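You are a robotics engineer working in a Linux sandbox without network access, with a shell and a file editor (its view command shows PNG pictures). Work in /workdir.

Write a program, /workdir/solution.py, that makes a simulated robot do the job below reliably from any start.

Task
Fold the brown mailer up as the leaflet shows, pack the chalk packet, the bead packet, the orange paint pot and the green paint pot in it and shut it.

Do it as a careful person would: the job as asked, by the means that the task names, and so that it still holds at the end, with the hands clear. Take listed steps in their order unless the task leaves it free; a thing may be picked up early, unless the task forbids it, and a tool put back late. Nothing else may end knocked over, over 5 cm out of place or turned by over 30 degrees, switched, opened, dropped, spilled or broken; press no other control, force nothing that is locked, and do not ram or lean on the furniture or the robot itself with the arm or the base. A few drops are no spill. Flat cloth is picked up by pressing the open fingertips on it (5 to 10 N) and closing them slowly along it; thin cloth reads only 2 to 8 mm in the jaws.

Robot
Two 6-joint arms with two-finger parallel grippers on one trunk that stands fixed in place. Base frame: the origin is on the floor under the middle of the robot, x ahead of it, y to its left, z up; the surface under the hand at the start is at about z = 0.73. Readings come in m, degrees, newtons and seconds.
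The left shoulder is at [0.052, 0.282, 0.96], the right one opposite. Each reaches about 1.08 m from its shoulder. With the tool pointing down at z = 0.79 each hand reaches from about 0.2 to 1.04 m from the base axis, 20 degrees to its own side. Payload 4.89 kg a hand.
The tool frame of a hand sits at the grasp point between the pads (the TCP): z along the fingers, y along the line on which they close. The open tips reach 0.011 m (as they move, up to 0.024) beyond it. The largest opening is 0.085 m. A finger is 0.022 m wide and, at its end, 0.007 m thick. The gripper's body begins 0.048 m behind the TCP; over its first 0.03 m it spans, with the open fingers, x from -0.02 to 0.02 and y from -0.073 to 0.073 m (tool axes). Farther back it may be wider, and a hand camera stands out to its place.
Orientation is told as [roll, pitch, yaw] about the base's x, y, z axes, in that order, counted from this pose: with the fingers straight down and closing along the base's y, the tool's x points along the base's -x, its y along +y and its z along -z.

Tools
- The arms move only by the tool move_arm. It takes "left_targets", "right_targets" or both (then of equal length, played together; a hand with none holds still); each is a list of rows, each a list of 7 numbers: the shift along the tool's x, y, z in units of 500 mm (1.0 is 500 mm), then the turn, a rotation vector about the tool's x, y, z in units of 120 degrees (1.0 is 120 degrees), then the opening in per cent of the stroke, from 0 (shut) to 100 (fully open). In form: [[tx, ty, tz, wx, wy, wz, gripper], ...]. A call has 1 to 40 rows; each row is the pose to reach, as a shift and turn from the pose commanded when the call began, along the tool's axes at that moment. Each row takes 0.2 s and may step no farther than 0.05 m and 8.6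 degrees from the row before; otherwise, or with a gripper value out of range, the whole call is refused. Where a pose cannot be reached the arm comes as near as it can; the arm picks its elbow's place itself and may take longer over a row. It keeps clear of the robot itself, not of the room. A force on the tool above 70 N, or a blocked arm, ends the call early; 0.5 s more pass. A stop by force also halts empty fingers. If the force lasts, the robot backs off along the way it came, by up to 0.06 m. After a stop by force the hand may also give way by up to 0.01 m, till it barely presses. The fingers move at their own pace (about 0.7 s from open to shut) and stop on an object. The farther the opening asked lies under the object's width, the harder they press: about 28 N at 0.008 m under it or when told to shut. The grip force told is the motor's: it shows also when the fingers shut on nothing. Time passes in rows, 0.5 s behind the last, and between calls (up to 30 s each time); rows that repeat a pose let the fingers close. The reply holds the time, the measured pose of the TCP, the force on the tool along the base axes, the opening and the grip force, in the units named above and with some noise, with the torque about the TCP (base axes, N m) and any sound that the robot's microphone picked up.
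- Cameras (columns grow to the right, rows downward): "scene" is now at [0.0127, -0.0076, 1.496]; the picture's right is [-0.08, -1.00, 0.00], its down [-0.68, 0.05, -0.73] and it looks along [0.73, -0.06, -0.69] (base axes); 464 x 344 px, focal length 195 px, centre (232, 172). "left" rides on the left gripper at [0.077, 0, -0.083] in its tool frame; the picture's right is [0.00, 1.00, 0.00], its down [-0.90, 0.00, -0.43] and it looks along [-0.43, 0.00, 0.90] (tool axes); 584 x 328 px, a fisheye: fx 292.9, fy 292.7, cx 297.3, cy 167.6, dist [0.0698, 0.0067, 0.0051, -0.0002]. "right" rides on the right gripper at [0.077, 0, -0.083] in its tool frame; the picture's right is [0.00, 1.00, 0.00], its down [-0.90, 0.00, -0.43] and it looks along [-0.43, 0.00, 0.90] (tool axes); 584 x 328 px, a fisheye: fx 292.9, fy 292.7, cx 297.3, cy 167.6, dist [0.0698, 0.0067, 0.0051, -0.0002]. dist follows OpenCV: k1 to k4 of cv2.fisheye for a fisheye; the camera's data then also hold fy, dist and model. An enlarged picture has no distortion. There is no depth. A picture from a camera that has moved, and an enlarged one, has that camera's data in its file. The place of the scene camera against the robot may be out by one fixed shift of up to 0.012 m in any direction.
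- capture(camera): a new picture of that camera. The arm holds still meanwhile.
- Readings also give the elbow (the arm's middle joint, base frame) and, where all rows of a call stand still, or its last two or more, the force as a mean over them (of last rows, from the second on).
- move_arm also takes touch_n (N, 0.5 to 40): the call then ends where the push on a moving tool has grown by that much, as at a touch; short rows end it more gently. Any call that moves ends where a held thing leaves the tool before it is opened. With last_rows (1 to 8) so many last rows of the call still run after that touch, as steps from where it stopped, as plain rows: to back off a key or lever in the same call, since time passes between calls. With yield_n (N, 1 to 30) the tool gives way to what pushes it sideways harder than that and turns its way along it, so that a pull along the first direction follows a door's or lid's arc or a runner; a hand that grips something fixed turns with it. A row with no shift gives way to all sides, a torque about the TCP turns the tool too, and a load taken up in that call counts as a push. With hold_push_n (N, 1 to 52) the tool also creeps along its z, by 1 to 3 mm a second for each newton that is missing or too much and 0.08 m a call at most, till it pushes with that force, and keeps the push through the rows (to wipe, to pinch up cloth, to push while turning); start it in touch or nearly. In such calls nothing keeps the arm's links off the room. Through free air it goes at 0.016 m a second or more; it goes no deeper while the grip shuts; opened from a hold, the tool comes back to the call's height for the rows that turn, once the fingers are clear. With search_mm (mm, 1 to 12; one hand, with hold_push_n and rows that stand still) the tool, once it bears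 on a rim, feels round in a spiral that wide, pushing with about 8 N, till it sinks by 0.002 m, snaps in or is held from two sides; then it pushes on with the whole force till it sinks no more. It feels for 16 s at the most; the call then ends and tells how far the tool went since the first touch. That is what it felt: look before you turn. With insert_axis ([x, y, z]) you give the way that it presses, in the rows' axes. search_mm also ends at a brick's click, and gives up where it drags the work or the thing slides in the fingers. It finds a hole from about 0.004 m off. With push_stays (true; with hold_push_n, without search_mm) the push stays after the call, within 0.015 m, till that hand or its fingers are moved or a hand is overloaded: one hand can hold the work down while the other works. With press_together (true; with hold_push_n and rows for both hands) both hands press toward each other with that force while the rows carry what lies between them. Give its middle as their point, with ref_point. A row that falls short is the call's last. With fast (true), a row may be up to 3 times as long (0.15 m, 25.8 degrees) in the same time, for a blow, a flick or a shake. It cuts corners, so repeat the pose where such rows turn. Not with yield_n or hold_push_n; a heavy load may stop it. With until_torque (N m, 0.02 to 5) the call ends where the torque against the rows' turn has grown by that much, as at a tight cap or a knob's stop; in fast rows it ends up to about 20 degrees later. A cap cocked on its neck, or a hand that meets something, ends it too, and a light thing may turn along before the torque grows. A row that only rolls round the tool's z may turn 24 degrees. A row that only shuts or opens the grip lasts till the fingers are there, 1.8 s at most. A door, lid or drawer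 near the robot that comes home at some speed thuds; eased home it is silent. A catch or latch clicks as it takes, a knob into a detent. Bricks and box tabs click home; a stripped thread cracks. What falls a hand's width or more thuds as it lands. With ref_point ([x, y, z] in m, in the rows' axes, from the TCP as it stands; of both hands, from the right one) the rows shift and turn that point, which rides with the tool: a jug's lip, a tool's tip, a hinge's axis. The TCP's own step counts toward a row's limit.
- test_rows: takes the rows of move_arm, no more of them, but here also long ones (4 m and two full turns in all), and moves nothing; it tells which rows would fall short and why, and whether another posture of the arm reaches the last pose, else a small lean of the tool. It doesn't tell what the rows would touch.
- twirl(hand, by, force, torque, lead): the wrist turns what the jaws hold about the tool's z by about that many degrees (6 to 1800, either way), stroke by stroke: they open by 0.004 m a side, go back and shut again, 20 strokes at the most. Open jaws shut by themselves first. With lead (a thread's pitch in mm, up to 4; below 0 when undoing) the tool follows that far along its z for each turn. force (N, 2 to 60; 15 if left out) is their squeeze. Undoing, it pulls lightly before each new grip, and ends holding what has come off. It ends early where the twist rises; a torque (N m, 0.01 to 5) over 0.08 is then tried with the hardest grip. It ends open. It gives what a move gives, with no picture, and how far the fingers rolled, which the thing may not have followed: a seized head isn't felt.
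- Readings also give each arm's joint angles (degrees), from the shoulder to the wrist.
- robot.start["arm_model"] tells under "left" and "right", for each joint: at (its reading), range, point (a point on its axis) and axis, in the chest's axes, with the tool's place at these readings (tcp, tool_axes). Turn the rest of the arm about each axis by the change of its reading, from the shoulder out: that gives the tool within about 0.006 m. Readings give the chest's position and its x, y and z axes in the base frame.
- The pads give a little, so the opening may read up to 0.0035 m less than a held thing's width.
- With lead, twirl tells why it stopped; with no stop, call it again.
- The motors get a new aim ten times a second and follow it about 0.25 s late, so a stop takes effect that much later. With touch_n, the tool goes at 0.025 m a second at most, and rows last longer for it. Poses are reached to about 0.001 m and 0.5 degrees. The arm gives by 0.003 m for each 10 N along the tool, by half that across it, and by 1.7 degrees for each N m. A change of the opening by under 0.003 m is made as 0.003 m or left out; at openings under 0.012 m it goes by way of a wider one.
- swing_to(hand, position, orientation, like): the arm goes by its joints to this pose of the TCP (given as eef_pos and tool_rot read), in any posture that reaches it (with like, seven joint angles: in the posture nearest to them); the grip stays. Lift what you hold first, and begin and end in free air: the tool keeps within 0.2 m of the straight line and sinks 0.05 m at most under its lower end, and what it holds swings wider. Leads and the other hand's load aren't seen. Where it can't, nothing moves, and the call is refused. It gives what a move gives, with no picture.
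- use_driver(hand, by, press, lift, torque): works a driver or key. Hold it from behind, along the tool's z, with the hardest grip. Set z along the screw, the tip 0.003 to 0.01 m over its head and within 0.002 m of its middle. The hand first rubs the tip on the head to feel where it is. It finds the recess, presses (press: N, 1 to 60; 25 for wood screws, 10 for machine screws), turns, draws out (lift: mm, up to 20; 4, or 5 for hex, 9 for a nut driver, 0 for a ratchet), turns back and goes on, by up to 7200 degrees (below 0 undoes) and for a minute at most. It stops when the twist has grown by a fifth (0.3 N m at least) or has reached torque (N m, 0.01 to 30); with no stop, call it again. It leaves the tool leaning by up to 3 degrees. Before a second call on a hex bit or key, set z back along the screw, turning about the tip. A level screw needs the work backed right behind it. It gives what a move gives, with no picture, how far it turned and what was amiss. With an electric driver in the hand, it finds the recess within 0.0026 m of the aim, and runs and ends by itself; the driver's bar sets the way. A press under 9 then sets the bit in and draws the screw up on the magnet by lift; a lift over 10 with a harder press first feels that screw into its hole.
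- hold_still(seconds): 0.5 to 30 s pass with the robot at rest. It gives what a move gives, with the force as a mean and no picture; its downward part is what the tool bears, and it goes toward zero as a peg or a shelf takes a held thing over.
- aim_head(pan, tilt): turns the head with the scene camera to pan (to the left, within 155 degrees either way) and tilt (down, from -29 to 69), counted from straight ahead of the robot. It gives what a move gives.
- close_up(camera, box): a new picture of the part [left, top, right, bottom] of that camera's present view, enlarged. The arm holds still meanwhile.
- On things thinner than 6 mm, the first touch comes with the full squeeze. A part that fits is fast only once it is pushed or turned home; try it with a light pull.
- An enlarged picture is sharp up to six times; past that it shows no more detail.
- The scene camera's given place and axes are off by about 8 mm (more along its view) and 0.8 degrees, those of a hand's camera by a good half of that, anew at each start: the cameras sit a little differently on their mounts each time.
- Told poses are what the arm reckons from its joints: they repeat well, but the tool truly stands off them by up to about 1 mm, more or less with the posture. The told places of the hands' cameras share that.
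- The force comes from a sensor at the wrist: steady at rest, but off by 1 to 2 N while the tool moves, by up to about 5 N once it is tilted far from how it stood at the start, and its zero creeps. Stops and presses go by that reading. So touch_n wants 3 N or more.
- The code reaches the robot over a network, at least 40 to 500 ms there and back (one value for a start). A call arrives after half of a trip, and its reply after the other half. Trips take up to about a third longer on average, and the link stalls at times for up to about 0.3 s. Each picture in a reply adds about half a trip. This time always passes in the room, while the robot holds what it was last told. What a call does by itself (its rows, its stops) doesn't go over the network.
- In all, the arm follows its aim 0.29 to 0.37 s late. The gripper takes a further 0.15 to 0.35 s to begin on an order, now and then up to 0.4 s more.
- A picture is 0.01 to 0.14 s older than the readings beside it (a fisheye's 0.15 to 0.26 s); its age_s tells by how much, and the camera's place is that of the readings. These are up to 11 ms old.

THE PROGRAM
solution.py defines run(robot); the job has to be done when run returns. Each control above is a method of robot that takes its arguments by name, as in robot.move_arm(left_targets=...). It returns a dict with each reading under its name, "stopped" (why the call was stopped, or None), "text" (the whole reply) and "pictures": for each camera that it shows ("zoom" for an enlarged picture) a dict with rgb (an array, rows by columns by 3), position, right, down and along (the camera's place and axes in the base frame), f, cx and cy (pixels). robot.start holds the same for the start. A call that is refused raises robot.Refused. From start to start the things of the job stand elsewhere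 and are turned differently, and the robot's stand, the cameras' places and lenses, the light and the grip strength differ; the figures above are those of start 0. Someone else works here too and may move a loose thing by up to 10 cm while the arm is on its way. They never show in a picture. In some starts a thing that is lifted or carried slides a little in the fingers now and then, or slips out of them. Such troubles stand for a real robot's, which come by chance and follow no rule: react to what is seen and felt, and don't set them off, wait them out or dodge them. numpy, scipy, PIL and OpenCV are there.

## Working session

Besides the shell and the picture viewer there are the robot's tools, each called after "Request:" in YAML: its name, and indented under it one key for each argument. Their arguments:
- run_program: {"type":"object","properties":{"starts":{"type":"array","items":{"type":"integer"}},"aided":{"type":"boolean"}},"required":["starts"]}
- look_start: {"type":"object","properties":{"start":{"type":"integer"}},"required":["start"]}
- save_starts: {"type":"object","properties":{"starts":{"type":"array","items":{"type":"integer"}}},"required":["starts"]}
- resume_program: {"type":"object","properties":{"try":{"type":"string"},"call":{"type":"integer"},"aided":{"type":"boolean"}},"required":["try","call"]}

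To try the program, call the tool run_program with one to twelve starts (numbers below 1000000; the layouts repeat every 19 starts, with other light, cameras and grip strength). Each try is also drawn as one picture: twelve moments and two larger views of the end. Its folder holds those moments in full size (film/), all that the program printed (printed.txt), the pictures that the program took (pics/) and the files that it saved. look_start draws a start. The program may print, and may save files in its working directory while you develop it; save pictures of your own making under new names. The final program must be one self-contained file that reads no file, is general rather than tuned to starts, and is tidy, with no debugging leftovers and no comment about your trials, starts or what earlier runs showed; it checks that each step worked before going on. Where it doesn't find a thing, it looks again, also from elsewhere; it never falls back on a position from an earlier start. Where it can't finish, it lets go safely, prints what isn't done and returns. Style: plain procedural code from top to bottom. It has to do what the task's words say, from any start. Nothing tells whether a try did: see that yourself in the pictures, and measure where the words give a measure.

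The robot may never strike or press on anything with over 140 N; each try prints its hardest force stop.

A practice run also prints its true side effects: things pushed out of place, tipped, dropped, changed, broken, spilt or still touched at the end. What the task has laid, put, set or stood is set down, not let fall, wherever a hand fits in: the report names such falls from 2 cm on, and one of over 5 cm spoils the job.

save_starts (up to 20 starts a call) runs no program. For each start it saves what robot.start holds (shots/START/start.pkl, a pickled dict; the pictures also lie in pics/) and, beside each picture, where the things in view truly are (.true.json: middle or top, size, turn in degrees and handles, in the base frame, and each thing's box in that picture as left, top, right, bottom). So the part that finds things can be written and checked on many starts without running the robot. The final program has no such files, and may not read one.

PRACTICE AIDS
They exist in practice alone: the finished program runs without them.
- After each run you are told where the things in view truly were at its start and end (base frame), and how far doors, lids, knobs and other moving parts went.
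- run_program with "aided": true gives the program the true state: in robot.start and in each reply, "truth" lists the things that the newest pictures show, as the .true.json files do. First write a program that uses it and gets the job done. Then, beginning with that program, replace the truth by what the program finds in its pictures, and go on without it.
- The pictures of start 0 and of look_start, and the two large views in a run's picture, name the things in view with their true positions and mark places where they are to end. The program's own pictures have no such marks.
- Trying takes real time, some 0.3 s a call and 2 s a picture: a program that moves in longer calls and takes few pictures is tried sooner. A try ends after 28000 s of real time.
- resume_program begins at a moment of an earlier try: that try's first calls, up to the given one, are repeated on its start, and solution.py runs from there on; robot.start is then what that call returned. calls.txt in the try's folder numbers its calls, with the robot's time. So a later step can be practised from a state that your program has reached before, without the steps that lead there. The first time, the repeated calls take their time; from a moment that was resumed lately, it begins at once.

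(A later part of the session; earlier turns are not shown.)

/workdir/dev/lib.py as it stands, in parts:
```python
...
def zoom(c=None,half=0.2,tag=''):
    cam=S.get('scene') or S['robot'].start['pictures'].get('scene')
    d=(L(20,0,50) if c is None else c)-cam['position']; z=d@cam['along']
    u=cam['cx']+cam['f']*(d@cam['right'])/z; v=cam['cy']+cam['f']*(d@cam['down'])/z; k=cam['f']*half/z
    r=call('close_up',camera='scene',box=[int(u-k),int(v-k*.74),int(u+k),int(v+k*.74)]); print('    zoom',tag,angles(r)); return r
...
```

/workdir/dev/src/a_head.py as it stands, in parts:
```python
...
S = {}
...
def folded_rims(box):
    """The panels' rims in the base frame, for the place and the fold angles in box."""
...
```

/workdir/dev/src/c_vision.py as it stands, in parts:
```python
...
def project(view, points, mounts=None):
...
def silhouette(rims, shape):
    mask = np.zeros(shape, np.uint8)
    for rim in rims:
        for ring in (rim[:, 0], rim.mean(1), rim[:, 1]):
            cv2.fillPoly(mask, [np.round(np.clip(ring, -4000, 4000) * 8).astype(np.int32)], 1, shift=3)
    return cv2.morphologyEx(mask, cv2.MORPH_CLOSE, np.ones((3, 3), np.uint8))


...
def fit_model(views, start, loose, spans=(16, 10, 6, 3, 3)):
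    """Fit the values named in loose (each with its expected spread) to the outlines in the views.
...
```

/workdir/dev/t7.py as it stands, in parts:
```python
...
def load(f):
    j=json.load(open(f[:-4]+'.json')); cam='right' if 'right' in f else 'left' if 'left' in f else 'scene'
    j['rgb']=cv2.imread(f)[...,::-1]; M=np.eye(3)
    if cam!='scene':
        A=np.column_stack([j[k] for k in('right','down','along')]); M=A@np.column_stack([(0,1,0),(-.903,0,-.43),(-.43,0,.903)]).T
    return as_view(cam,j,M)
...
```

```bash
cd /workdir/runs; echo "=== 46"; sed -n '/== STEP 4 /,/== STEP 9 /p' 054_start46/log.txt | cut -c1-210; grep LOOK 054_start46/log.txt | tail -12 | cut -c1-220
```

```text
=== 46
== STEP 4 fold the back wall n=81 t=197 @-2.2,2.1,-0.6
   PLAN walls now 23 best 28 at [810. 140.  90.]
82 198s press:350<pin<fold_back:1013 | R(-11,2,5.6) w0.0 F(-5,-1,24)   
83 204s approach:327<fold_back:1015 | L(250,0,41.6) w0.0 F(2,-3,-2) | R F(-5,-1,24)   
84 206s fold_back:1017 | L(120,-0,38.3) w0.0 F(1,1,0) | R F(-4,-1,23) B=52   
85 208s fold_back:1018 | L(37,-1,47.5) w0.0 F(11,2,2) | R F(-6,-0,24) B=119 Lid=-17   
86 211s fold_back:1019 | L(20,-1,34.9) w0.0 F(10,4,7) | R F(-7,-1,23) B=138 Lid=-52 rbe=-7 lbe=-7   
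87 214s fold_back:1022 | R(-45,-0,81.5) w0.0 F(0,-0,-0) Lid=-28 tk=6 @-5.2,1.1,-0.6  
88 216s fold_back:1024 | R(-94,-1,8.8) w0.0 F(0,-1,0) Lid=-23 @-6.2,1.1,-0.6  
89 218s fold_back:1025 | R(-70,-0,8.4) w0.0 F(-3,0,0) F=105   
90 226s fold_back:1026 | L(3,-3,23.2) w0.0 F(4,5,22) B=159 F=120 Lid=-35 rbe=-65 lbe=-65 @-11.2,0.1,-0.6  
91 231s fold_back:1027 | L(200,-0,50.4) w0.0 F(-0,0,0) F=93 B=88 Lid=-22 @-2.2,0.1,0.4  
92 235s fold_back:1028 | L(300,0,230.8) w0.0 F(-1,2,1) | R(-136,-0,83.0) w0.0 F(1,-0,-0)   
93 240s park:342<fold_back:1029 | L(350,354,265.8) w0.0 F(-2,3,2) | R(-507,379,261.9) w0.0 F(1,-0,0)   
   LOOK 94 moved 1.6 share 0.83 box 801,165,89.6 err @-0.7,-0.5,0.4 F=93/93 lfe=-42/-42 rfe=-41/-42 B=87/88 Lid=-22/-22 lbe=-30/-65 rbe=-29/-65
== STEP 5 fold the right back ear in n=94 t=240 @-0.7,-0.5,0.4
   PLAN right now -365 best 17 at [770. 250.  -6.]
95 242s park:342<make_room<fold_ear:1037 | L(352,353,265.8) w0.0 F(-2,3,2) | R(-506,379,261.8) w0.0 F(1,-0,0) @-0.7,-0.5,0.4  
96 247s approach:327<grip_front<make_room | L(-59,-36,108.9) w43.7 F(-2,3,2) rbe=-31   
97 248s grip_front:935<make_room<fold_ear:1037 | L(-59,-35,37.8) w43.7 F(-0,-0,0)   
98 251s set_opening:334<grip_front<make_room | L(-59,-34,35.2) w2.7 F(-0,-0,1) F=90 B=86 @0.3,0.5,0.4  
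99 257s make_room:970<fold_ear:1037 | L(56,94,37.9) w2.7 F(-0,-0,0) @85.1,31.1,-95.6 t1  
100 260s release_front:944<make_room<fold_ear:1037 | L(-60,-35,40.4) w44.1 F(0,-0,0) @-1.0,-0.1,0.0  
101 262s release_front:945<make_room<fold_ear:1037 | L(-60,-35,108.6) w44.1 F(-0,-0,-0)   
102 265s park:342<release_front<make_room | L(-348,233,269.0) w44.1 F(0,-0,0)   
   LOOK 103 moved 0.9 share 0.94 box 770,250,-5.6 err @-1.0,-0.3,-0.4 F=93/90 lfe=-43/-42 rfe=-43/-42 B=85/86 Lid=-23/-22 lbe=-32/-65 rbe=-31/-31
   PLAN right now 15 best 17 at [770. 250.  -6.]
104 271s approach:327<pin<fold_ear:1038 | L(-1,15,16.8) w0.0 F(1,2,-0) lbe=-31 @-1.0,-0.3,-0.4  
105 273s pin:360<fold_ear:1038 | L(-0,15,7.3) w0.0 F(0,0,1) @-0.0,-0.2,-0.4  
106 274s press:350<pin<fold_ear:1038 | L(-1,15,6.9) w0.0 F(2,-1,13)   
107 276s press:350<pin<fold_ear:1038 | L(-1,15,6.7) w0.0 F(4,-1,16)   
108 281s approach:327<fold_ear:1040 | L F(4,-0,16) | R(113,-129,11.7) w0.0 F(1,0,0)   
109 290s fold_ear:1041 | L F(3,-1,16) | R(28,-56,12.7) w0.0 F(-2,-0,-0) rbe=148 B=82   
110 294s fold_ear:1042 | L F(3,-1,16) | R(16,-191,99.2) w0.0 F(-1,1,-0) rbe=85 @-1.0,-0.3,-0.4  
== STEP 6 fold the right front ear in n=110 t=294 @-1.0,-0.3,-0.4
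   PLAN right now 15 best 17 at [770. 250.  -6.]
111 302s approach:327<fold_ear:1040 | L F(3,-1,16) | R(-114,-122,12.7) w0.0 F(-1,-1,-0)   
112 311s fold_ear:1041 | L F(3,-0,16) | R(-31,-63,12.5) w0.0 F(2,-0,-1) rfe=148 F=88   
113 312s fold_ear:1041 | L F(2,-0,16) | R(-31,-63,12.5) w0.0 F(1,0,-1)   
114 317s fold_ear:1042 | L F(3,0,16) | R(-56,-194,89.8) w0.0 F(1,1,-0) rfe=86   
== STEP 7 fold the left back ear in n=114 t=317 @-1.0,-0.3,-0.4
   PLAN right now 15 best 17 at [770. 250.  -6.]
115 318s unpin:369<pin<fold_ear:1038 | L(-2,15,11.2) w0.0 F(0,-1,-1)   
116 320s unpin:370<pin<fold_ear:1038 | L(-3,62,111.4) w0.0 F(0,-1,-1)   
117 326s approach:327<pin<fold_ear:1038 | R(-0,-15,16.5) w0.0 F(1,1,0)   
118 328s pin:360<fold_ear:1038 | R(0,-15,7.9) w0.0 F(1,0,1) @-1.1,0.7,-0.4  
119 330s press:350<pin<fold_ear:1038 | R(-0,-15,7.7) w0.0 F(2,0,10)   
120 331s press:350<pin<fold_ear:1038 | R(-0,-15,7.6) w0.0 F(5,2,13)   
121 333s press:350<pin<fold_ear:1038 | R(-0,-15,7.5) w0.0 F(4,-1,16)   
122 335s approach:327<fold_ear:1040 | L(118,190,140.5) w0.0 F(1,-0,-1) | R F(3,-0,17)   !!{'left hand out of reach, approached as far as the arm can': 'row 5 (row 5: joint 3 at its end (1 is at the shoulder); s
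123 344s fold_ear:1041 | L(28,55,12.7) w0.0 F(-1,1,0) | R F(3,-1,17)   
124 346s fold_ear:1041 | L(28,55,12.7) w0.0 F(-1,1,0) | R F(3,-1,17)   
125 350s fold_ear:1042 | L(15,190,99.3) w0.0 F(-0,1,0) | R F(4,-0,16)   
== STEP 8 fold the left front ear in n=125 t=350 @-1.1,0.7,-0.4
   PLAN right now 15 best 17 at [770. 250.  -6.]
126 358s approach:327<fold_ear:1040 | L(-114,122,12.2) w0.0 F(-1,1,-0) | R F(4,1,17)   
127 367s fold_ear:1041 | L(-31,63,11.7) w0.0 F(2,0,1) | R F(3,1,16) lfe=148 F=90   
128 368s fold_ear:1041 | L(-32,63,11.7) w0.0 F(2,0,1) | R F(3,1,17)   
129 373s fold_ear:1042 | L(-56,193,89.9) w0.0 F(1,-0,-0) | R F(3,1,16) F=88 lfe=86   
== STEP 9 raise the right side wall n=129 t=373 @-1.1,0.7,-0.4
   LOOK 177 moved 3.3 share 0.95 box 766,250,-5.7 err @-0.8,-0.1,-0.3 F=93/88 lfe=85/86 B=87/88 Lid=-20/-22 lbe=85/-31
   LOOK 186 moved 0.8 share 0.91 box 771,149,-0.0 err @-0.6,0.6,0.0 F=93/90 lfe=85/86 B=87/88 Lid=-19/-22 lbe=85/-31
   LOOK 188 moved 0.0 share 0.91 box 771,149,-0.0 err @-0.6,0.6,0.0 F=93/90 lfe=85/86 B=87/88 Lid=-18/-22 lbe=85/-31
   LOOK 192 moved 0.0 share 0.91 box 771,149,-0.0 err @-0.5,0.6,0.0 F=93/90 lfe=85/86 B=87/88 Lid=-18/-22 lbe=85/-31
   LOOK 233 moved 5.2 share 0.94 box 766,152,-0.1 err @-1.0,-0.6,0.1 F=93/90 B=87/88 Lid=-18/-22
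   LOOK 242 moved 1.2 share 0.97 box 740,149,-0.3 err @-1.0,-0.5,0.3 F=93/90 B=87/88 Lid=-19/-22
   LOOK 251 moved 0.3 share 0.98 box 740,150,-0.4 err @-1.1,-0.6,0.4 F=93/90 B=87/88 Lid=-20/-22
   LOOK 270 moved 0.3 share 0.97 box 740,150,-0.4 err @-0.3,-0.8,0.4 F=93/90 B=87/88 Lid=-20/-22
   LOOK 289 moved 0.2 share 0.97 box 740,150,-0.4 err @-0.4,-0.8,0.4 F=93/90 B=87/88 Lid=-20/-22
   LOOK 305 moved 0.0 share 0.97 box 740,150,-0.4 err @-0.5,-0.8,0.4 F=93/90 B=87/88 Lid=-20/-22
   LOOK 314 moved 0.1 share 0.97 box 741,150,-0.3 err @-0.5,-0.7,0.3 F=93/90 B=88/88 Lid=-20/-22
   LOOK 323 moved 10.8 share 0.99 box 751,150,-0.5 err @-0.9,0.1,0.5 F=93/90 B=90/91 Lid=-17/-19 tk=49/50
```

```bash
cd /workdir/runs; sed -n '/== STEP 21 /,$p' 054_start45/log.txt | cut -c1-200; for r in 054_*; do echo $r $(grep FINAL $r/log.txt | cut -c1-50); done; for s in 38 45 47; do grep -B6 'XX FAILED pack' 054_start$s/log.txt | cut -c1-160; done; grep -h '!!' 054_*/log.txt | grep -v 'left the tool\|click' | sed -E 's/^[0-9]+ [0-9]+s ([^ ]*) .*!!(.*)/\1 \2/' | cut -c1-110 | sort | uniq -c | sort -rn | head -20; ls 054_start45/pics | tail -8
```

```text
== STEP 21 shut the lid n=341 t=874 @-0.4,-0.5,-0.0
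342 876s shut_lid:1283 | L(21,10,112.3) w0.0 F(2,0,3) chalk=[ 6. 54. 13.]t0 bead =[  7. -56.  14.]t0 green=[-17.  -1.  15.]t0 @-2.4,-0.5,-0.0  
343 880s approach:327<shut_lid:1284 | R(-75,-0,147.6) w0.0 F(1,-2,1) Lid=46   
344 884s shut_lid:1286 | R(-38,0,95.2) w0.0 F(-3,1,1) chalk=[14. 56. 13.]t0 bead =[ 17. -57.  14.]t0 orang=[42. -1. 15.]t0 green=[-8. -0. 15.]t0 tk=114 Lid=52 @7.6,-0.5,1.0  
345 886s shut_lid:1288 | L(16,10,106.8) w0.0 F(3,0,1) | R(-40,-0,87.0) w0.0 F(-2,1,1) Lid=56   
346 887s shut_lid:1288 | L(12,10,102.8) w0.0 F(3,-0,4) | R(-44,-0,81.2) w0.0 F(-3,-0,-1) tk=111 Lid=60 @7.6,0.5,1.0  
347 889s shut_lid:1288 | L(8,10,96.5) w0.0 F(4,-0,3) | R(-48,0,77.2) w0.0 F(-3,-0,-2) tk=105 Lid=66   
348 891s shut_lid:1288 | L(5,10,89.6) w0.0 F(1,0,2) | R(-52,-0,74.8) w0.0 F(1,-0,-1) tk=103 Lid=72 @6.6,0.5,1.0  
349 892s shut_lid:1290 | R(-92,-1,69.9) w0.0 F(1,0,-1)   
350 894s shut_lid:1292 | L(2,10,82.3) w0.0 F(1,0,2) Lid=78 tk=100 @5.6,0.5,1.0  
351 896s shut_lid:1292 | L(1,10,77.9) w0.0 F(2,0,2) Lid=81 tk=97   
352 897s shut_lid:1292 | L(1,10,73.7) w0.0 F(1,0,2) Lid=85 tk=95   
353 899s shut_lid:1292 | L(0,10,69.7) w0.0 F(-0,0,3) Lid=88 tk=92   
354 900s shut_lid:1292 | L(1,10,66.9) w0.0 F(-1,0,4) Lid=90 LT=79 tk=89   
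355 902s shut_lid:1292 | L(1,10,65.6) w0.0 F(-2,1,8)   
356 904s shut_lid:1292 | L(1,10,65.4) w0.0 F(-3,2,15)   
357 905s shut_lid:1296 | L(0,10,150.1) w0.0 F(-0,0,-0) RT=78   
358 911s park:342<shut_lid:1298 | R(-283,-430,267.4) w0.0 F(-1,1,-2)   
359 915s approach:327<shut_lid:1300 | L(-11,135,214.9) w0.0 F(-0,0,-0)   
   FINAL lid 80.73750589379242 0.7759562841530054
361 919s park:342<shut_lid:1302 | L(-254,429,265.8) w0.0 F(0,-0,-1)   
XX FAILED shut the lid the lid does not stay shut
362 921s let_go:1320 | L(-254,430,265.6) w0.0 F(-0,-0,-1) | R(-283,-430,267.6) w0.0 F(-2,1,-2)   
363 922s park:342<let_go | L(-253,431,265.6) w0.0 F(0,0,-0) | R(-283,-430,265.9) w0.0 F(-1,1,-1)   
   LOOK 364 moved 9.1 share 0.94 box 710,90,1.4 err @-0.7,1.0,-0.4 F=92/89 B=91/91 Lid=90/90 tk=90/89
== STEP 21 shut the lid n=364 t=922 @-0.7,1.0,-0.4
365 927s approach:327<shut_lid:1282 | L(43,10,123.4) w0.0 F(0,-0,-0) @-0.7,1.0,-0.4  
366 928s shut_lid:1283 | L(20,10,110.5) w0.0 F(0,0,0)   
367 934s approach:327<shut_lid:1284 | R(-74,-1,146.6) w0.0 F(0,0,-0)   
368 938s shut_lid:1286 | R(-37,0,94.7) w0.0 F(-0,-0,0)   
369 940s shut_lid:1288 | L(16,10,106.6) w0.0 F(0,-0,0) | R(-40,-0,88.0) w0.0 F(0,-1,0)   
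370 941s shut_lid:1288 | L(12,10,101.2) w0.0 F(-0,-0,0) | R(-43,-0,82.1) w0.0 F(0,-1,-0)   
371 943s shut_lid:1288 | L(8,10,95.1) w0.0 F(-0,-0,0) | R(-48,-0,78.3) w0.0 F(0,-0,-0)   
372 945s shut_lid:1288 | L(5,10,89.0) w0.0 F(0,-0,0) | R(-53,0,75.5) w0.0 F(0,-0,-1)   
373 946s shut_lid:1290 | R(-92,-0,69.8) w0.0 F(-0,-0,-1)   
374 948s shut_lid:1292 | L(4,10,81.9) w0.0 F(0,0,0)   
375 950s shut_lid:1292 | L(2,10,77.2) w0.0 F(-0,-0,-0)   
376 951s shut_lid:1292 | L(2,10,72.2) w0.0 F(-1,-0,-0)   
377 953s shut_lid:1292 | L(2,10,68.3) w0.0 F(-0,0,1)   
378 954s shut_lid:1292 | L(2,10,66.2) w0.0 F(-1,0,4)   
379 956s shut_lid:1292 | L(2,10,65.8) w0.0 F(-2,1,8)   
380 958s shut_lid:1292 | L(1,10,65.7) w0.0 F(-4,1,17)   
381 959s shut_lid:1296 | L(1,10,150.1) w0.0 F(-1,0,0)   
382 965s park:342<shut_lid:1298 | R(-300,-423,266.8) w0.0 F(-2,1,-2)   
383 969s approach:327<shut_lid:1300 | L(-10,135,214.8) w0.0 F(-1,-0,-0)   
   FINAL lid 86.784352686743 0.6871657754010695
385 974s park:342<shut_lid:1302 | L(-251,436,265.5) w0.0 F(1,0,-1)   
END F=89 lfe=90 rfe=90 tk=89 Lid=90 B=91 rbe=90 lbe=90 RI=101 RT=78 RO=90 LI=99 LT=79 LO=90 rw=88 lw=88
054_start38 FINAL lid 86.04952484427314 0.6972010178117048
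054_start41 FINAL lid 87.13499655569447 0.6963350785340314
054_start43
054_start45 FINAL lid 80.73750589379242 0.7759562841530054 FINAL lid 86.784352686743 0.6871657754010695
054_start46 FINAL lid 86.55491180719514 0.616580310880829
054_start47 FINAL lid 84.1662268956695 0.7304347826086957
054_start49 FINAL lid 86.63000996741837 0.7246753246753247
054_start52 FINAL lid 86.10157543271606 0.6829896907216495
054_start54 FINAL lid 86.4922313871054 0.7069408740359897
054_start55 FINAL lid 86.40556492214708 0.7027707808564232
054_start56
054_start60 FINAL lid 87.30356537904375 0.6779220779220779
   GOODS orang scene [ 231.4 -346.6    3. ] 3 35 0.018 err [ -1.8   1.2 -56.3]
270 784s approach:327<pick<pack:1224 | R(211,-351,117.1) w59.2 F(-1,-0,-0)   
   GOODS orang right [ 232.3 -348.1    3. ] -12 35 0.010 err [ -0.9  -0.3 -70.8]
272 787s pick:1157<pack:1224 | R(226,-350,49.1) w59.2 F(0,-0,0) orang=[ 177. -382.   16.]t0   
273 789s pick:1158<pack:1224 | R(231,-348,18.8) w59.2 F(0,0,0) orang=[ 168. -388.   16.]t0   
274 792s set_opening:334<pick<pack:1224 | R(232,-348,14.3) w27.2 F(0,0,-0)   
XX FAILED pack the orange paint pot the orange paint pot is not in the fingers
   GOODS bead  right [ 100.  -427.4    3. ] 168 40 0.014 err [-3.9  3.2 -2.4]
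253 680s approach:327<pick<pack:1224 | R(79,-424,116.0) w64.8 F(-0,-0,0)   
   GOODS bead  right [ 100.8 -428.4    3. ] -10 40 0.012 err [-3.1  2.1  0.2]
255 682s pick:1157<pack:1224 | R(94,-426,48.2) w64.8 F(1,0,0) bead =[ 104. -392.   15.]t0   
256 684s pick:1158<pack:1224 | R(100,-428,19.7) w64.8 F(-0,0,0) bead =[ 102. -357.   15.]t0   
257 687s set_opening:334<pick<pack:1224 | R(101,-428,14.3) w31.6 F(-0,0,0)   
XX FAILED pack the bead packet the bead packet is not in the fingers
224 594s approach:327<pick<pack:1224 | R(28,-362,115.1) w64.0 F(1,2,1)   
   GOODS chalk right [  43.6 -346.1    3. ] 60 40 0.018 err [ 1.1 -1.3 -0.6]
226 595s pick:1157<pack:1224 | R(41,-352,46.7) w64.0 F(0,0,-0) chalk=[  50. -374.   14.]t0   
227 597s pick:1158<pack:1224 | R(43,-349,27.4) w64.0 F(-1,1,1)   
228 598s pick:1159<pack:1224 | R(42,-350,30.1) w64.0 F(0,1,-0)   
229 601s set_opening:334<pick<pack:1224 | R(43,-349,27.3) w32.1 F(-0,0,4) chalk=[  43. -370.   14.]t0   
XX FAILED pack the chalk packet the chalk packet is not in the fingers
      9 approach:327<scoop<grip_front {'right hand out of reach, approached as far as the arm can': 'row 1 (row 1: joi
      5 scoop:896<grip_front<make_room:967 {'right hand out of reach, approached as far as the arm can': 'row 3 (row 3
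      5 park:342<let_go {'right hand out of reach, approached as far as the arm can': 'row 1 (row 1: joint 3 at its en
      5 let_go:1320 {'right hand out of reach, approached as far as the arm can': 'row 3 (row 3: joint 3 at its end (1
      4 park:342<make_room:966 {'right hand out of reach, approached as far as the arm can': 'row 1 (row 1: joint 3 at
      1 roll_side:1076 stopped in row 27 (left hand): the force on the tool passed its limit at 70 N (the readings are
      1 approach:327<scoop<grip_front {'right hand out of reach, approached as far as the arm can': 'row 15 (row 15: j
      1 approach:327<fold_ear:1040 {'left hand out of reach, approached as far as the arm can': 'row 5 (row 5: joint 3
380_zoom.json
380_zoom.png
411_left.json
411_left.png
415_zoom.json
415_zoom.png
436_left.json
436_left.png
```

View /workdir/runs/054_start45/film.png

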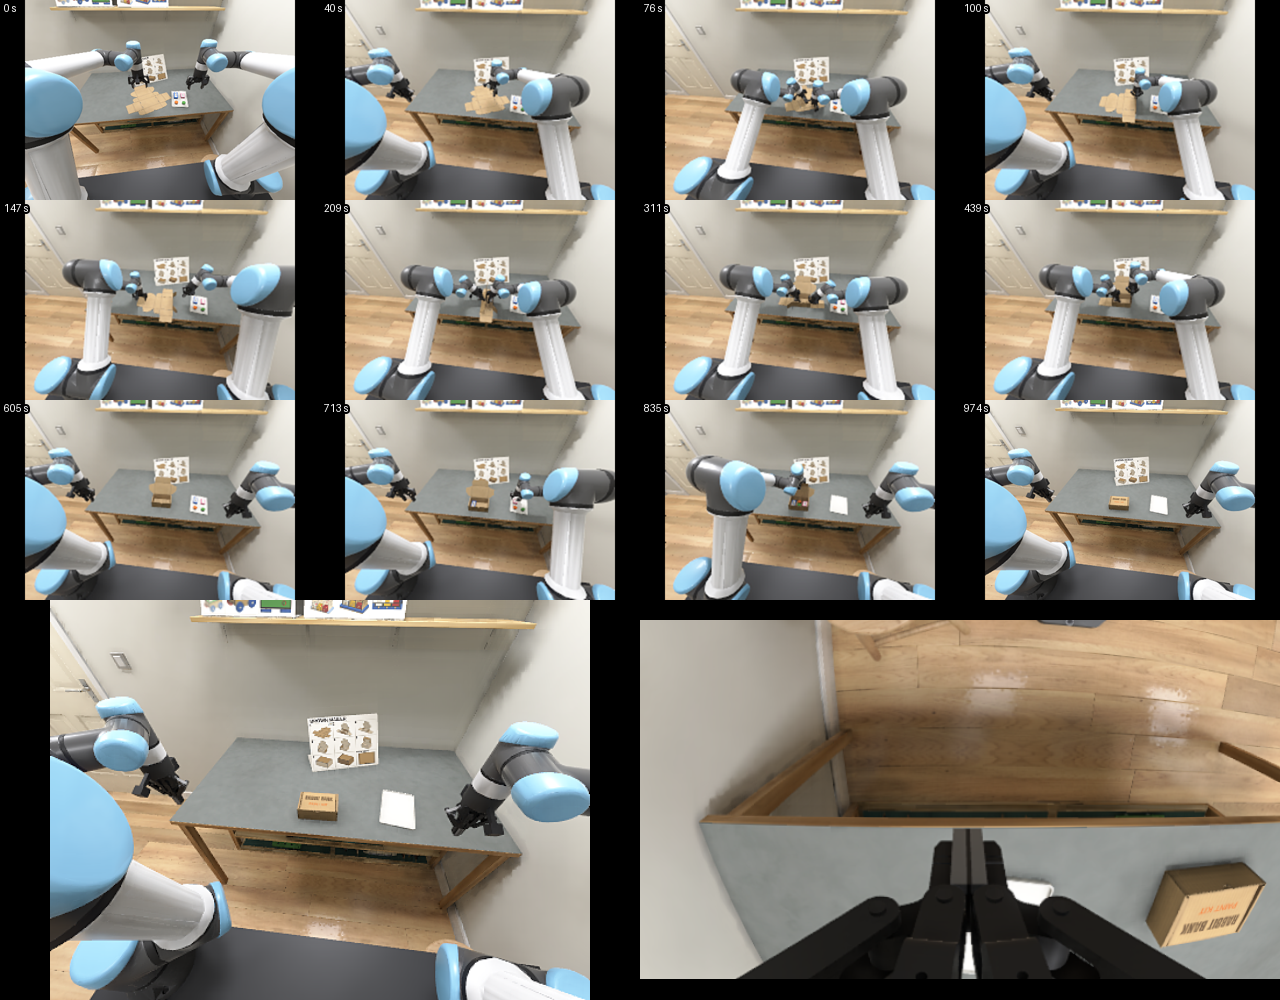

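```bash
cd /workdir/dev; cat > t9.py <<'EOF'
from t7 import *
EARS=[f'{s} {e} ear' for s in ('right','left') for e in ('back','front')]
def area(view, ear):
    folded, unfolded = [silhouette([project(view, rim) for rim in folded_rims({**S['box'], ear: angle})], view['light'].shape) for angle in (85, -35)]
    region = unfolded > cv2.dilate(folded, np.ones((5,5)))
    return region.sum(), np.median(view['warm'][region])/np.median(view['warm'][folded>0]) if region.any() else -9
def shares(view, ear):
    return [fit_model([view], {**S['box'], **S['mounts'], ear: a}, {ear: 10}, (6,3))[2] for a in (85,-35)]
for run in sorted(glob.glob('../runs/053_*')):
    L=[]
    with open(run+'/looks.pkl','rb') as f:
        try:
            while True: L.append(pickle.load(f))
        except EOFError: pass
    Z=sorted(glob.glob(run+'/pics/*zoom.png'))[1:]
    un=[i for i,l in enumerate(L) if l[1].get('left back ear',99)<0][-1]
    fo=[i for i,l in enumerate(L) if l[1].get('right outer',0)>80][0]
    o=run[8:]
    for i,ears in ((un,EARS),(fo,EARS[2:]),(un+1,EARS[:2])):
        S['box'],S['mounts']=L[i][1],L[i][2]; v=load(Z[i]); o+=' |'
        for e in ears:
            a=area(v,e); s=shares(v,e); o+=f' {a[0]}:{a[1]:.2f}/{100*(s[0]-s[1]):+.1f}'
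    print(o)
EOF
python t9.py
```

```text
053_start20 | 827:1.36/-6.4 201:1.20/-2.4 455:1.21/-3.9 244:1.25/-2.7 | 461:0.00/+4.9 222:0.00/+3.7 | 883:0.05/+5.8 200:0.00/+3.6
053_start21 | 944:1.33/-9.1 172:1.21/-2.0 416:1.21/-4.1 211:1.25/-2.6 | 423:0.06/+5.9 214:0.07/+3.8 | 1006:0.10/+5.7 174:0.04/+3.0
053_start23 | 796:1.20/-4.3 180:1.08/-2.2 605:1.13/-3.6 191:1.15/-2.4 | 600:0.32/+6.1 184:0.34/+3.5 | 819:0.35/+5.8 189:0.33/+3.2
053_start25 | 955:1.32/-8.7 172:1.16/-2.5 411:1.23/-4.3 215:1.25/-2.8 | 399:-0.19/+6.1 216:-0.19/+3.8 | 1017:-0.16/+6.4 178:-0.21/+3.2
053_start26 | 814:1.38/-3.6 180:1.19/-2.0 589:1.28/-3.4 189:1.29/-2.4 | 565:-0.21/+6.0 190:-0.19/+3.7 | 824:-0.16/+5.3 181:-0.21/+3.2
053_start27 | 1116:1.28/-7.0 144:1.19/-0.1 232:1.20/-3.5 214:1.30/-2.9 | 225:0.14/+6.5 215:0.15/+4.5 | 1166:0.20/+6.9 151:0.16/+3.1
053_start28 | 961:1.26/-9.0 178:1.15/-2.1 419:1.20/-3.9 212:1.19/-2.8 | 410:0.19/+5.8 210:0.19/+3.7 | 1002:0.22/+4.9 176:0.18/+3.0
053_start29 | 954:1.23/-9.2 158:1.12/-1.9 412:1.14/-3.7 199:1.16/-2.5 | 416:0.18/+6.1 202:0.18/+3.7 | 976:0.22/+5.3 156:0.18/+3.1
053_start30 | 1000:1.24/-7.3 162:1.04/-2.0 294:1.15/-3.9 242:1.16/-2.9 | 270:0.16/+5.6 231:0.16/+4.2 | 1036:0.20/+6.1 163:0.17/+3.5
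053_start31 | 1013:1.22/-8.9 179:1.14/-1.8 377:1.17/-3.5 228:1.18/-2.8 | 363:0.21/+6.0 228:0.20/+3.9 | 1032:0.25/+5.2 176:0.22/+3.2
053_start32 | 1001:1.25/-8.5 156:1.12/-2.1 367:1.15/-3.9 213:1.18/-2.8 | 361:0.12/+6.0 215:0.12/+3.9 | 1044:0.16/+5.7 160:0.12/+3.0
053_start34 | 835:1.23/-4.0 204:1.14/-2.3 570:1.16/-3.4 211:1.19/-2.4 | 558:0.24/+5.8 216:0.24/+4.0 | 860:0.27/+5.6 205:0.23/+3.6
```

```bash
cd /workdir/dev; wc -l src/*; cat src/a_head.py src/b_motion.py
```

```text
  150 src/a_head.py
  221 src/b_motion.py
  325 src/c_vision.py
  278 src/d_plan.py
  404 src/e_steps.py
 1378 total
"""Fold the brown mailer, pack the four goods in it and shut it.

Lengths are in mm, angles in degrees. Most places are given in the mailer's own frame: the origin
lies on the table under the middle of its floor, X points to the lid, Y to the left and Z up.
"""
import re

import cv2
import numpy as np
from scipy.optimize import least_squares
from scipy.spatial.transform import Rotation
from scipy.stats import theilslopes

TABLE = 730.0
CARD = 2.7
WALL = 65.3
LID = 113.0
LID_HINGE = np.array([59.0, 0.0, 66.6])
LEFT, RIGHT = 1, -1
BACK, FRONT = 1, -1
HAND = {LEFT: 'left', RIGHT: 'right'}
SIDE = {'left': LEFT, 'right': RIGHT}
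OTHER = {'left': 'right', 'right': 'left'}
DOWN = np.diag([-1.0, 1.0, -1.0])
WRIST = 242.0
WRIST_LINK = 100.0
ARM_OFFSET = 133.0
ARM_LENGTH = 812.0
ATTEMPTS = 5
PARK = {'left': (450, 520, 1020), 'right': (420, -340, 1020)}

# For each of the goods: its breadth, length (0 if it is round) and height, as it should lie and as it lies
# on its side; its colour's hue, the hue's spread, the least saturation and brightness; its place in the mailer.
GOODS = {
    'chalk packet': dict(sizes=[(40, 86, 20), (20, 86, 40)], colour=(218, 18, 0.33, 0.13), place=(10, 54)),
    'bead packet': dict(sizes=[(40, 62, 22), (22, 62, 40)], colour=(338, 24, 0.16, 0.13), place=(10, -54)),
    'orange paint pot': dict(sizes=[(35, 0, 24), (24, 30, 33)], colour=(25, 11, 0.56, 0.55), place=(34, 0)),
    'green paint pot': dict(sizes=[(35, 0, 24), (24, 30, 33)], colour=(108, 30, 0.3, 0.13), place=(-5, 0))}

# What the program knows: the robot and its last reply, each hand's commanded pose, the mailer's place and
# fold angles ('box'), how far each fold may have sprung ('loose'), the corrections of the camera mounts, the
# map of the table, which hand holds the mailer down and what the right hand carries.
S = {}


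class Failed(Exception):
    """A step did not do what it should."""


def check(condition, complaint):
    if not condition:
        raise Failed(complaint)


# ---------------------------------------------------------------- geometry

def vec(*values):
    return np.array(values, float)


def cos_sin(angle):
    return np.cos(np.radians(angle)), np.sin(np.radians(angle))


def heading(angle):
    return vec(*cos_sin(angle), 0)


def azimuth(v):
    return np.degrees(np.arctan2(v[1], v[0]))


def wrap(angle, about=0.0):
    return (angle - about + 180) % 360 - 180 + about


def turn(rotvec):
    return cv2.Rodrigues(np.radians(np.asarray(rotvec, float)))[0]


def rotvec(R):
    return np.degrees(Rotation.from_matrix(R).as_rotvec())


def frame(box=None):
    """Axes and origin of the mailer's frame."""
    box = box or S['box']
    return turn([0, 0, box['yaw']]), vec(box['x'], box['y'], TABLE)


def to_base(q, box=None):
    R, origin = frame(box)
    return np.asarray(q, float) @ R.T + origin


def to_box(p, box=None):
    R, origin = frame(box)
    return (np.asarray(p, float) - origin) @ R


def blank_panels():
    """The flat blank: for each panel its parent, a point on its crease, the crease's axis and its outline."""
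    def whole(half):
        return half + [(x, -y) for x, y in half[::-1]]

    ear = [(62, 87.3), (122.5, 87.3), (120.5, 117.5), (106, 142.5), (65, 142.5), (62, 139.5)]
    wing = [(126.5, 80), (232.5, 80), (213, 135.3), (176, 135.3), (164, 129.5), (153, 122), (140, 110),
            (131, 96)]
    panels = {
        'floor': (None, (0, 0), (0, 0), whole([(-59, 90.7), (59, 90.7)])),
        'front': ('floor', (-59, 0), (0, 1),
                  whole([(-113.3, 2), (-116.5, 7.8), (-124.3, 11), (-124.3, 88), (-59, 88)])),
        'back': ('floor', (59, 0), (0, -1), whole([(59, 88), (124.3, 88)])),
        'lid': ('back', (124.3, 0), (0, -1), whole([(124.3, 80), (237.3, 80)])),
        'tuck': ('lid', (237.3, 0), (0, -1),
                 whole([(237.3, 75), (275.5, 75), (286.5, 72), (294.5, 64), (297.5, 53)]))}
    for s, side in HAND.items():
        for name, parent, y, outline in (
                ('front ear', 'front', 87.3, [(-x, y) for x, y in ear]),
                ('back ear', 'back', 87.3, ear),
                ('wing', 'lid', 80, wing),
                ('outer', 'floor', 90.7, [(-60.7, 90.7), (60.7, 90.7), (60.7, 155.8), (-60.7, 155.8)]),
                ('top', side + ' outer', 155.8, [(-56.5, 155.8), (56.5, 155.8), (56.2, 162.7), (-56.2, 162.7)]),
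                ('inner', side + ' top', 162.7, [(-56.2, 162.7), (56.2, 162.7), (53.5, 226), (-53.5, 226)])):
            panels[f'{side} {name}'] = (parent, (0, s * y), (s, 0), [(u, s * v) for u, v in outline])
    return panels


def rim_points(outline, step=4.0):
    """Points along an outline, on the card's lower and upper face."""
    corners = np.array(outline, float)
    points = []
    for a, b in zip(corners, np.roll(corners, -1, 0)):
        points += list(np.linspace(a, b, int(np.linalg.norm(b - a) / step) + 1, endpoint=False))
    return np.array([[(x, y, 0), (x, y, CARD)] for x, y in points])


PANELS = blank_panels()
RIMS = {name: rim_points(panel[3]) for name, panel in PANELS.items()}


def folded_rims(box):
    """The panels' rims in the base frame, for the place and the fold angles in box."""
    frames = {None: frame(box)}
    for name, (parent, point, axis, _) in PANELS.items():
        R, t = frames[parent]
        fold, pivot = turn(vec(*axis, 0) * box.get(name, 0)), vec(*point, CARD / 2)
        frames[name] = (R @ fold, R @ (pivot - fold @ pivot) + t)
    return [RIMS[name] @ frames[name][0].T + frames[name][1] for name in PANELS]


# ---------------------------------------------------------------- poses: (position, axes, opening)

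def attitude(camera, lean=0.0, toward=0.0):
    """Tool axes with the hand's camera toward one azimuth and the hand leaning toward another."""
    return turn(lean * heading(toward + 90)) @ turn([0, 0, camera - 180]) @ DOWN


def leaning(camera, lean):
    return attitude(camera, np.hypot(lean[0], lean[1]), azimuth(lean))


def tip_length(opening):
    return np.interp(opening, [0, 21, 42.5, 64, 85], [24, 23.8, 21.8, 17.6, 11])


def tip(q, R, opening=0.0, finger=0, box=None):
    """The pose that has the fingers' end, or that of one finger, at q; q and R in the mailer's frame."""
    R = frame(box)[0] @ R
    return to_base(q, box) - R @ vec(0, finger * opening / 2, tip_length(opening)), R, opening


def against(q, normal, R, gap=0.0):
    """The pose that has the shut fingers' end against the card at q."""
    return tip(q + normal * (CARD / 2 + 7 * abs(R[:, 1] @ normal) + 10 * abs(R[:, 0] @ normal) + gap), R)


def shifted(pose, shift):
    return pose[0] + shift, pose[1], pose[2]


def backed(pose, distance):
    return shifted(pose, -distance * pose[1][:, 2])


def opened(pose, opening):
    return pose[0], pose[1], opening


def wrist(pose):
    return backed(pose, WRIST)[0]


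def arm_plane(hand, wrists):
    """The azimuth of the plane that the arm bends in, and how far out and up the wrist lies in it."""
    x, y, up = (wrists - S['shoulders'][hand]).T
    out = np.sqrt(np.maximum(x ** 2 + y ** 2 - ARM_OFFSET ** 2, 1))
    return azimuth((x, y)) + SIDE[hand] * azimuth((out, ARM_OFFSET)), out, up


def spare_reach(hand, wrists, along):
    """How much farther the arm could stretch, with its wrist at these points and the tool along that axis."""
    plane, out, up = arm_plane(hand, wrists)
    c, s = cos_sin(plane)
    c, s = cos_sin(azimuth((-along[2], along[0] * c + along[1] * s)))
    return ARM_LENGTH - np.hypot(out - WRIST_LINK * c, up - WRIST_LINK * s)


def middle_roll(hand, pose):
    """The azimuth of the hand's camera with the arm's last joint in the middle of its range."""
    return 180 + arm_plane(hand, wrist(pose))[0]


def as_numbers(hand, pose):
    """Position, lean, roll and opening; mixing these keeps the last joint within its range."""
    position, R, opening = pose
    lean = np.degrees(np.arccos(np.clip(-R[2, 2], -1, 1))) * heading(azimuth(-R[:, 2]))
    camera = azimuth((leaning(180, lean) @ DOWN).T @ R[:, 0])
    return vec(*position, *lean[:2], wrap(camera, middle_roll(hand, pose)), opening)


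def as_pose(numbers):
    return numbers[:3], leaning(numbers[5], numbers[3:5]), numbers[6]


def ease(hand, pose):
    """How far a pose lies within the arm's reach (mm) and its last joint's range (degrees)."""
    return min(spare_reach(hand, wrist(pose), pose[1][:, 2]),
               165 - abs(as_numbers(hand, pose)[5] - middle_roll(hand, pose)))


# ---------------------------------------------------------------- moving

def call(name, **arguments):
    try:
        reply = getattr(S['robot'], name)(**arguments)
    except S['robot'].Refused as refusal:
        raise Failed(f'{name} was refused: {refusal}')
    if 'left_eef_pos' in reply:
        S['reply'] = reply
    S['clicks'] += reply.get('heard', '').count('click')
    return reply


def measured(hand):
    turned = Rotation.from_euler('xyz', S['reply'][hand + '_tool_rot'], degrees=True).as_matrix()
    return 1000 * vec(*S['reply'][hand + '_eef_pos']), turned @ DOWN


def width(hand):
    return 1000 * S['reply'][hand + '_gripper_width']


def force(hand):
    """The push on the tool, along the mailer's axes."""
    return (vec(*S['reply'][hand + '_wrist_force']) - S['zero'][hand]) @ frame()[0]


def tip_height(hand):
    """The height of the lower finger's end over the table."""
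    (position, R), opening = measured(hand), S['pose'][hand][2]
    return position[2] + R[2, 2] * tip_length(opening) - abs(R[2, 1]) * opening / 2 - TABLE


def adopt_measured(hand):
    S['pose'][hand] = (*measured(hand), S['pose'][hand][2])


def cut_into_rows(ways, speed, spin):
    """For each row, the number of the pose that it heads for and each hand's pose."""
    rows = []
    last = {hand: as_numbers(hand, S['pose'][hand]) for hand in ways}
    for leg in range(max(map(len, ways.values()))):
        steps = {hand: as_numbers(hand, way[min(leg, len(way) - 1)]) - last[hand] for hand, way in ways.items()}
        seconds = max(max(np.linalg.norm(step[:3]) / speed, (np.hypot(*step[3:5]) + abs(step[5])) / spin)
                      for step in steps.values())
        count = int(seconds / 0.2 - 0.01) + 1
        rows += [(leg, {hand: as_pose(last[hand] + steps[hand] * (k + 1) / count) for hand in ways})
                 for k in range(count)]
        last = {hand: last[hand] + steps[hand] for hand in ways}
    return rows


def target_row(hand, pose):
    position, R, _ = S['pose'][hand]
    return [*map(float, (pose[0] - position) @ R / 500), *map(float, rotvec(R.T @ pose[1]) / 120),
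            float(np.clip(pose[2] / 0.85, 0, 100))]


def move(speed=240, spin=42, hold=0, touch=None, resumes=3, **ways):
    """Take the named hands through their poses in step, then stand still for hold seconds.

    With touch (N) the one straight move ends at a touch; tells whether it did. The move is taken up
    again after a stop for a thing that left the fingers, or for a jolt under the pinning hand.
    """
    ways = {hand: way if isinstance(way, list) else [way] for hand, way in ways.items()}
    rows = cut_into_rows(ways, speed, spin)
    rows += rows[-1:] * round(hold * 5)
    while rows:
        batch, rows, before = rows[:40], rows[40:], dict(S['pose'])
        targets = {hand + '_targets': [target_row(hand, poses[hand]) for _, poses in batch] for hand in ways}
        reply = call('move_arm', **targets, **({'touch_n': touch} if touch else {}))
        S['pose'].update(batch[-1][1])
        stop = reply['stopped'] or ''
        for hand in SIDE:
            if stop or any(key.startswith(hand + ' hand out of reach') for key in reply):
                adopt_measured(hand)
        if 'as much as was asked' in stop:
            for hand in ways:
                start, line = before[hand][0], batch[-1][1][hand][0] - before[hand][0]
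                share = (S['pose'][hand][0] - start) @ line / max(line @ line, 1e-6)
                S['pose'][hand] = shifted(before[hand], share * line)
            return True
        if stop:
            jolted = S['pinned'] and S['pinned'][0] not in ways and f"({S['pinned'][0]} hand)" in stop
            check(resumes and (jolted or 'left the tool' in stop), 'the arm was stopped: ' + stop)
            row = re.search(r'row (\d+)', stop)
            leg, poses = batch[min(int(row.group(1)) if row else 40, len(batch)) - 1]
            move(40, resumes=resumes - 1, **{**before, **poses})
            rest = {hand: way[min(leg, len(way) - 1):] for hand, way in ways.items()}
            return move(speed, spin, hold, touch, resumes - 1, **rest)
    return False


def approach(speed=240, **ways):
    """Move through free air, then take the readings as the hands' poses and as the forces' zero."""
    move(speed, hold=0.4, **ways)
    for hand in ways:
        adopt_measured(hand)
        S['zero'][hand] = vec(*S['reply'][hand + '_wrist_force'])


def set_opening(hand, opening, seconds=1.0):
    move(hold=seconds, **{hand: opened(S['pose'][hand], opening)})


def overhead(pose, height=200):
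    return shifted(pose, vec(0, 0, max(0, TABLE + height - pose[0][2])))


def park(*hands):
    move(**{hand: [overhead(S['pose'][hand], 250), (vec(*PARK[hand]), DOWN, S['pose'][hand][2])] for hand in hands})


def press(hand, newtons):
    """Bear down with that force. The arm gives outward as it presses, so it is drawn in as well."""
    for _ in range(3):
        lack = newtons - force(hand)[2]
        if abs(lack) > 2.5:
            move(30, hold=0.4, **{hand: shifted(S['pose'][hand], vec(-lack / 6, 0, -lack / 2.1))})


def pin(hand, q, R, newtons, height=0):
    """Hold the mailer down with shut fingers at q, on its floor or that much higher."""
    if S['pinned'] != (hand, q):
        unpin()
        above = tip((*q, height + 17), R)
        ready = backed(above, 100)
        approach(**{hand: [overhead(S['pose'][hand], 160), overhead(ready, 160), ready, above]})
        check(move(touch=5, **{hand: tip((*q, height - 3), R)}), 'no card under the finger')
        S['pinned'] = (hand, q)
    press(hand, newtons)


def unpin():
    if S['pinned']:
        hand, S['pinned'] = S['pinned'][0], None
        free = shifted((*measured(hand), 0), vec(0, 0, 5))
        move(50, **{hand: free})
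        move(**{hand: backed(free, 110)})
```

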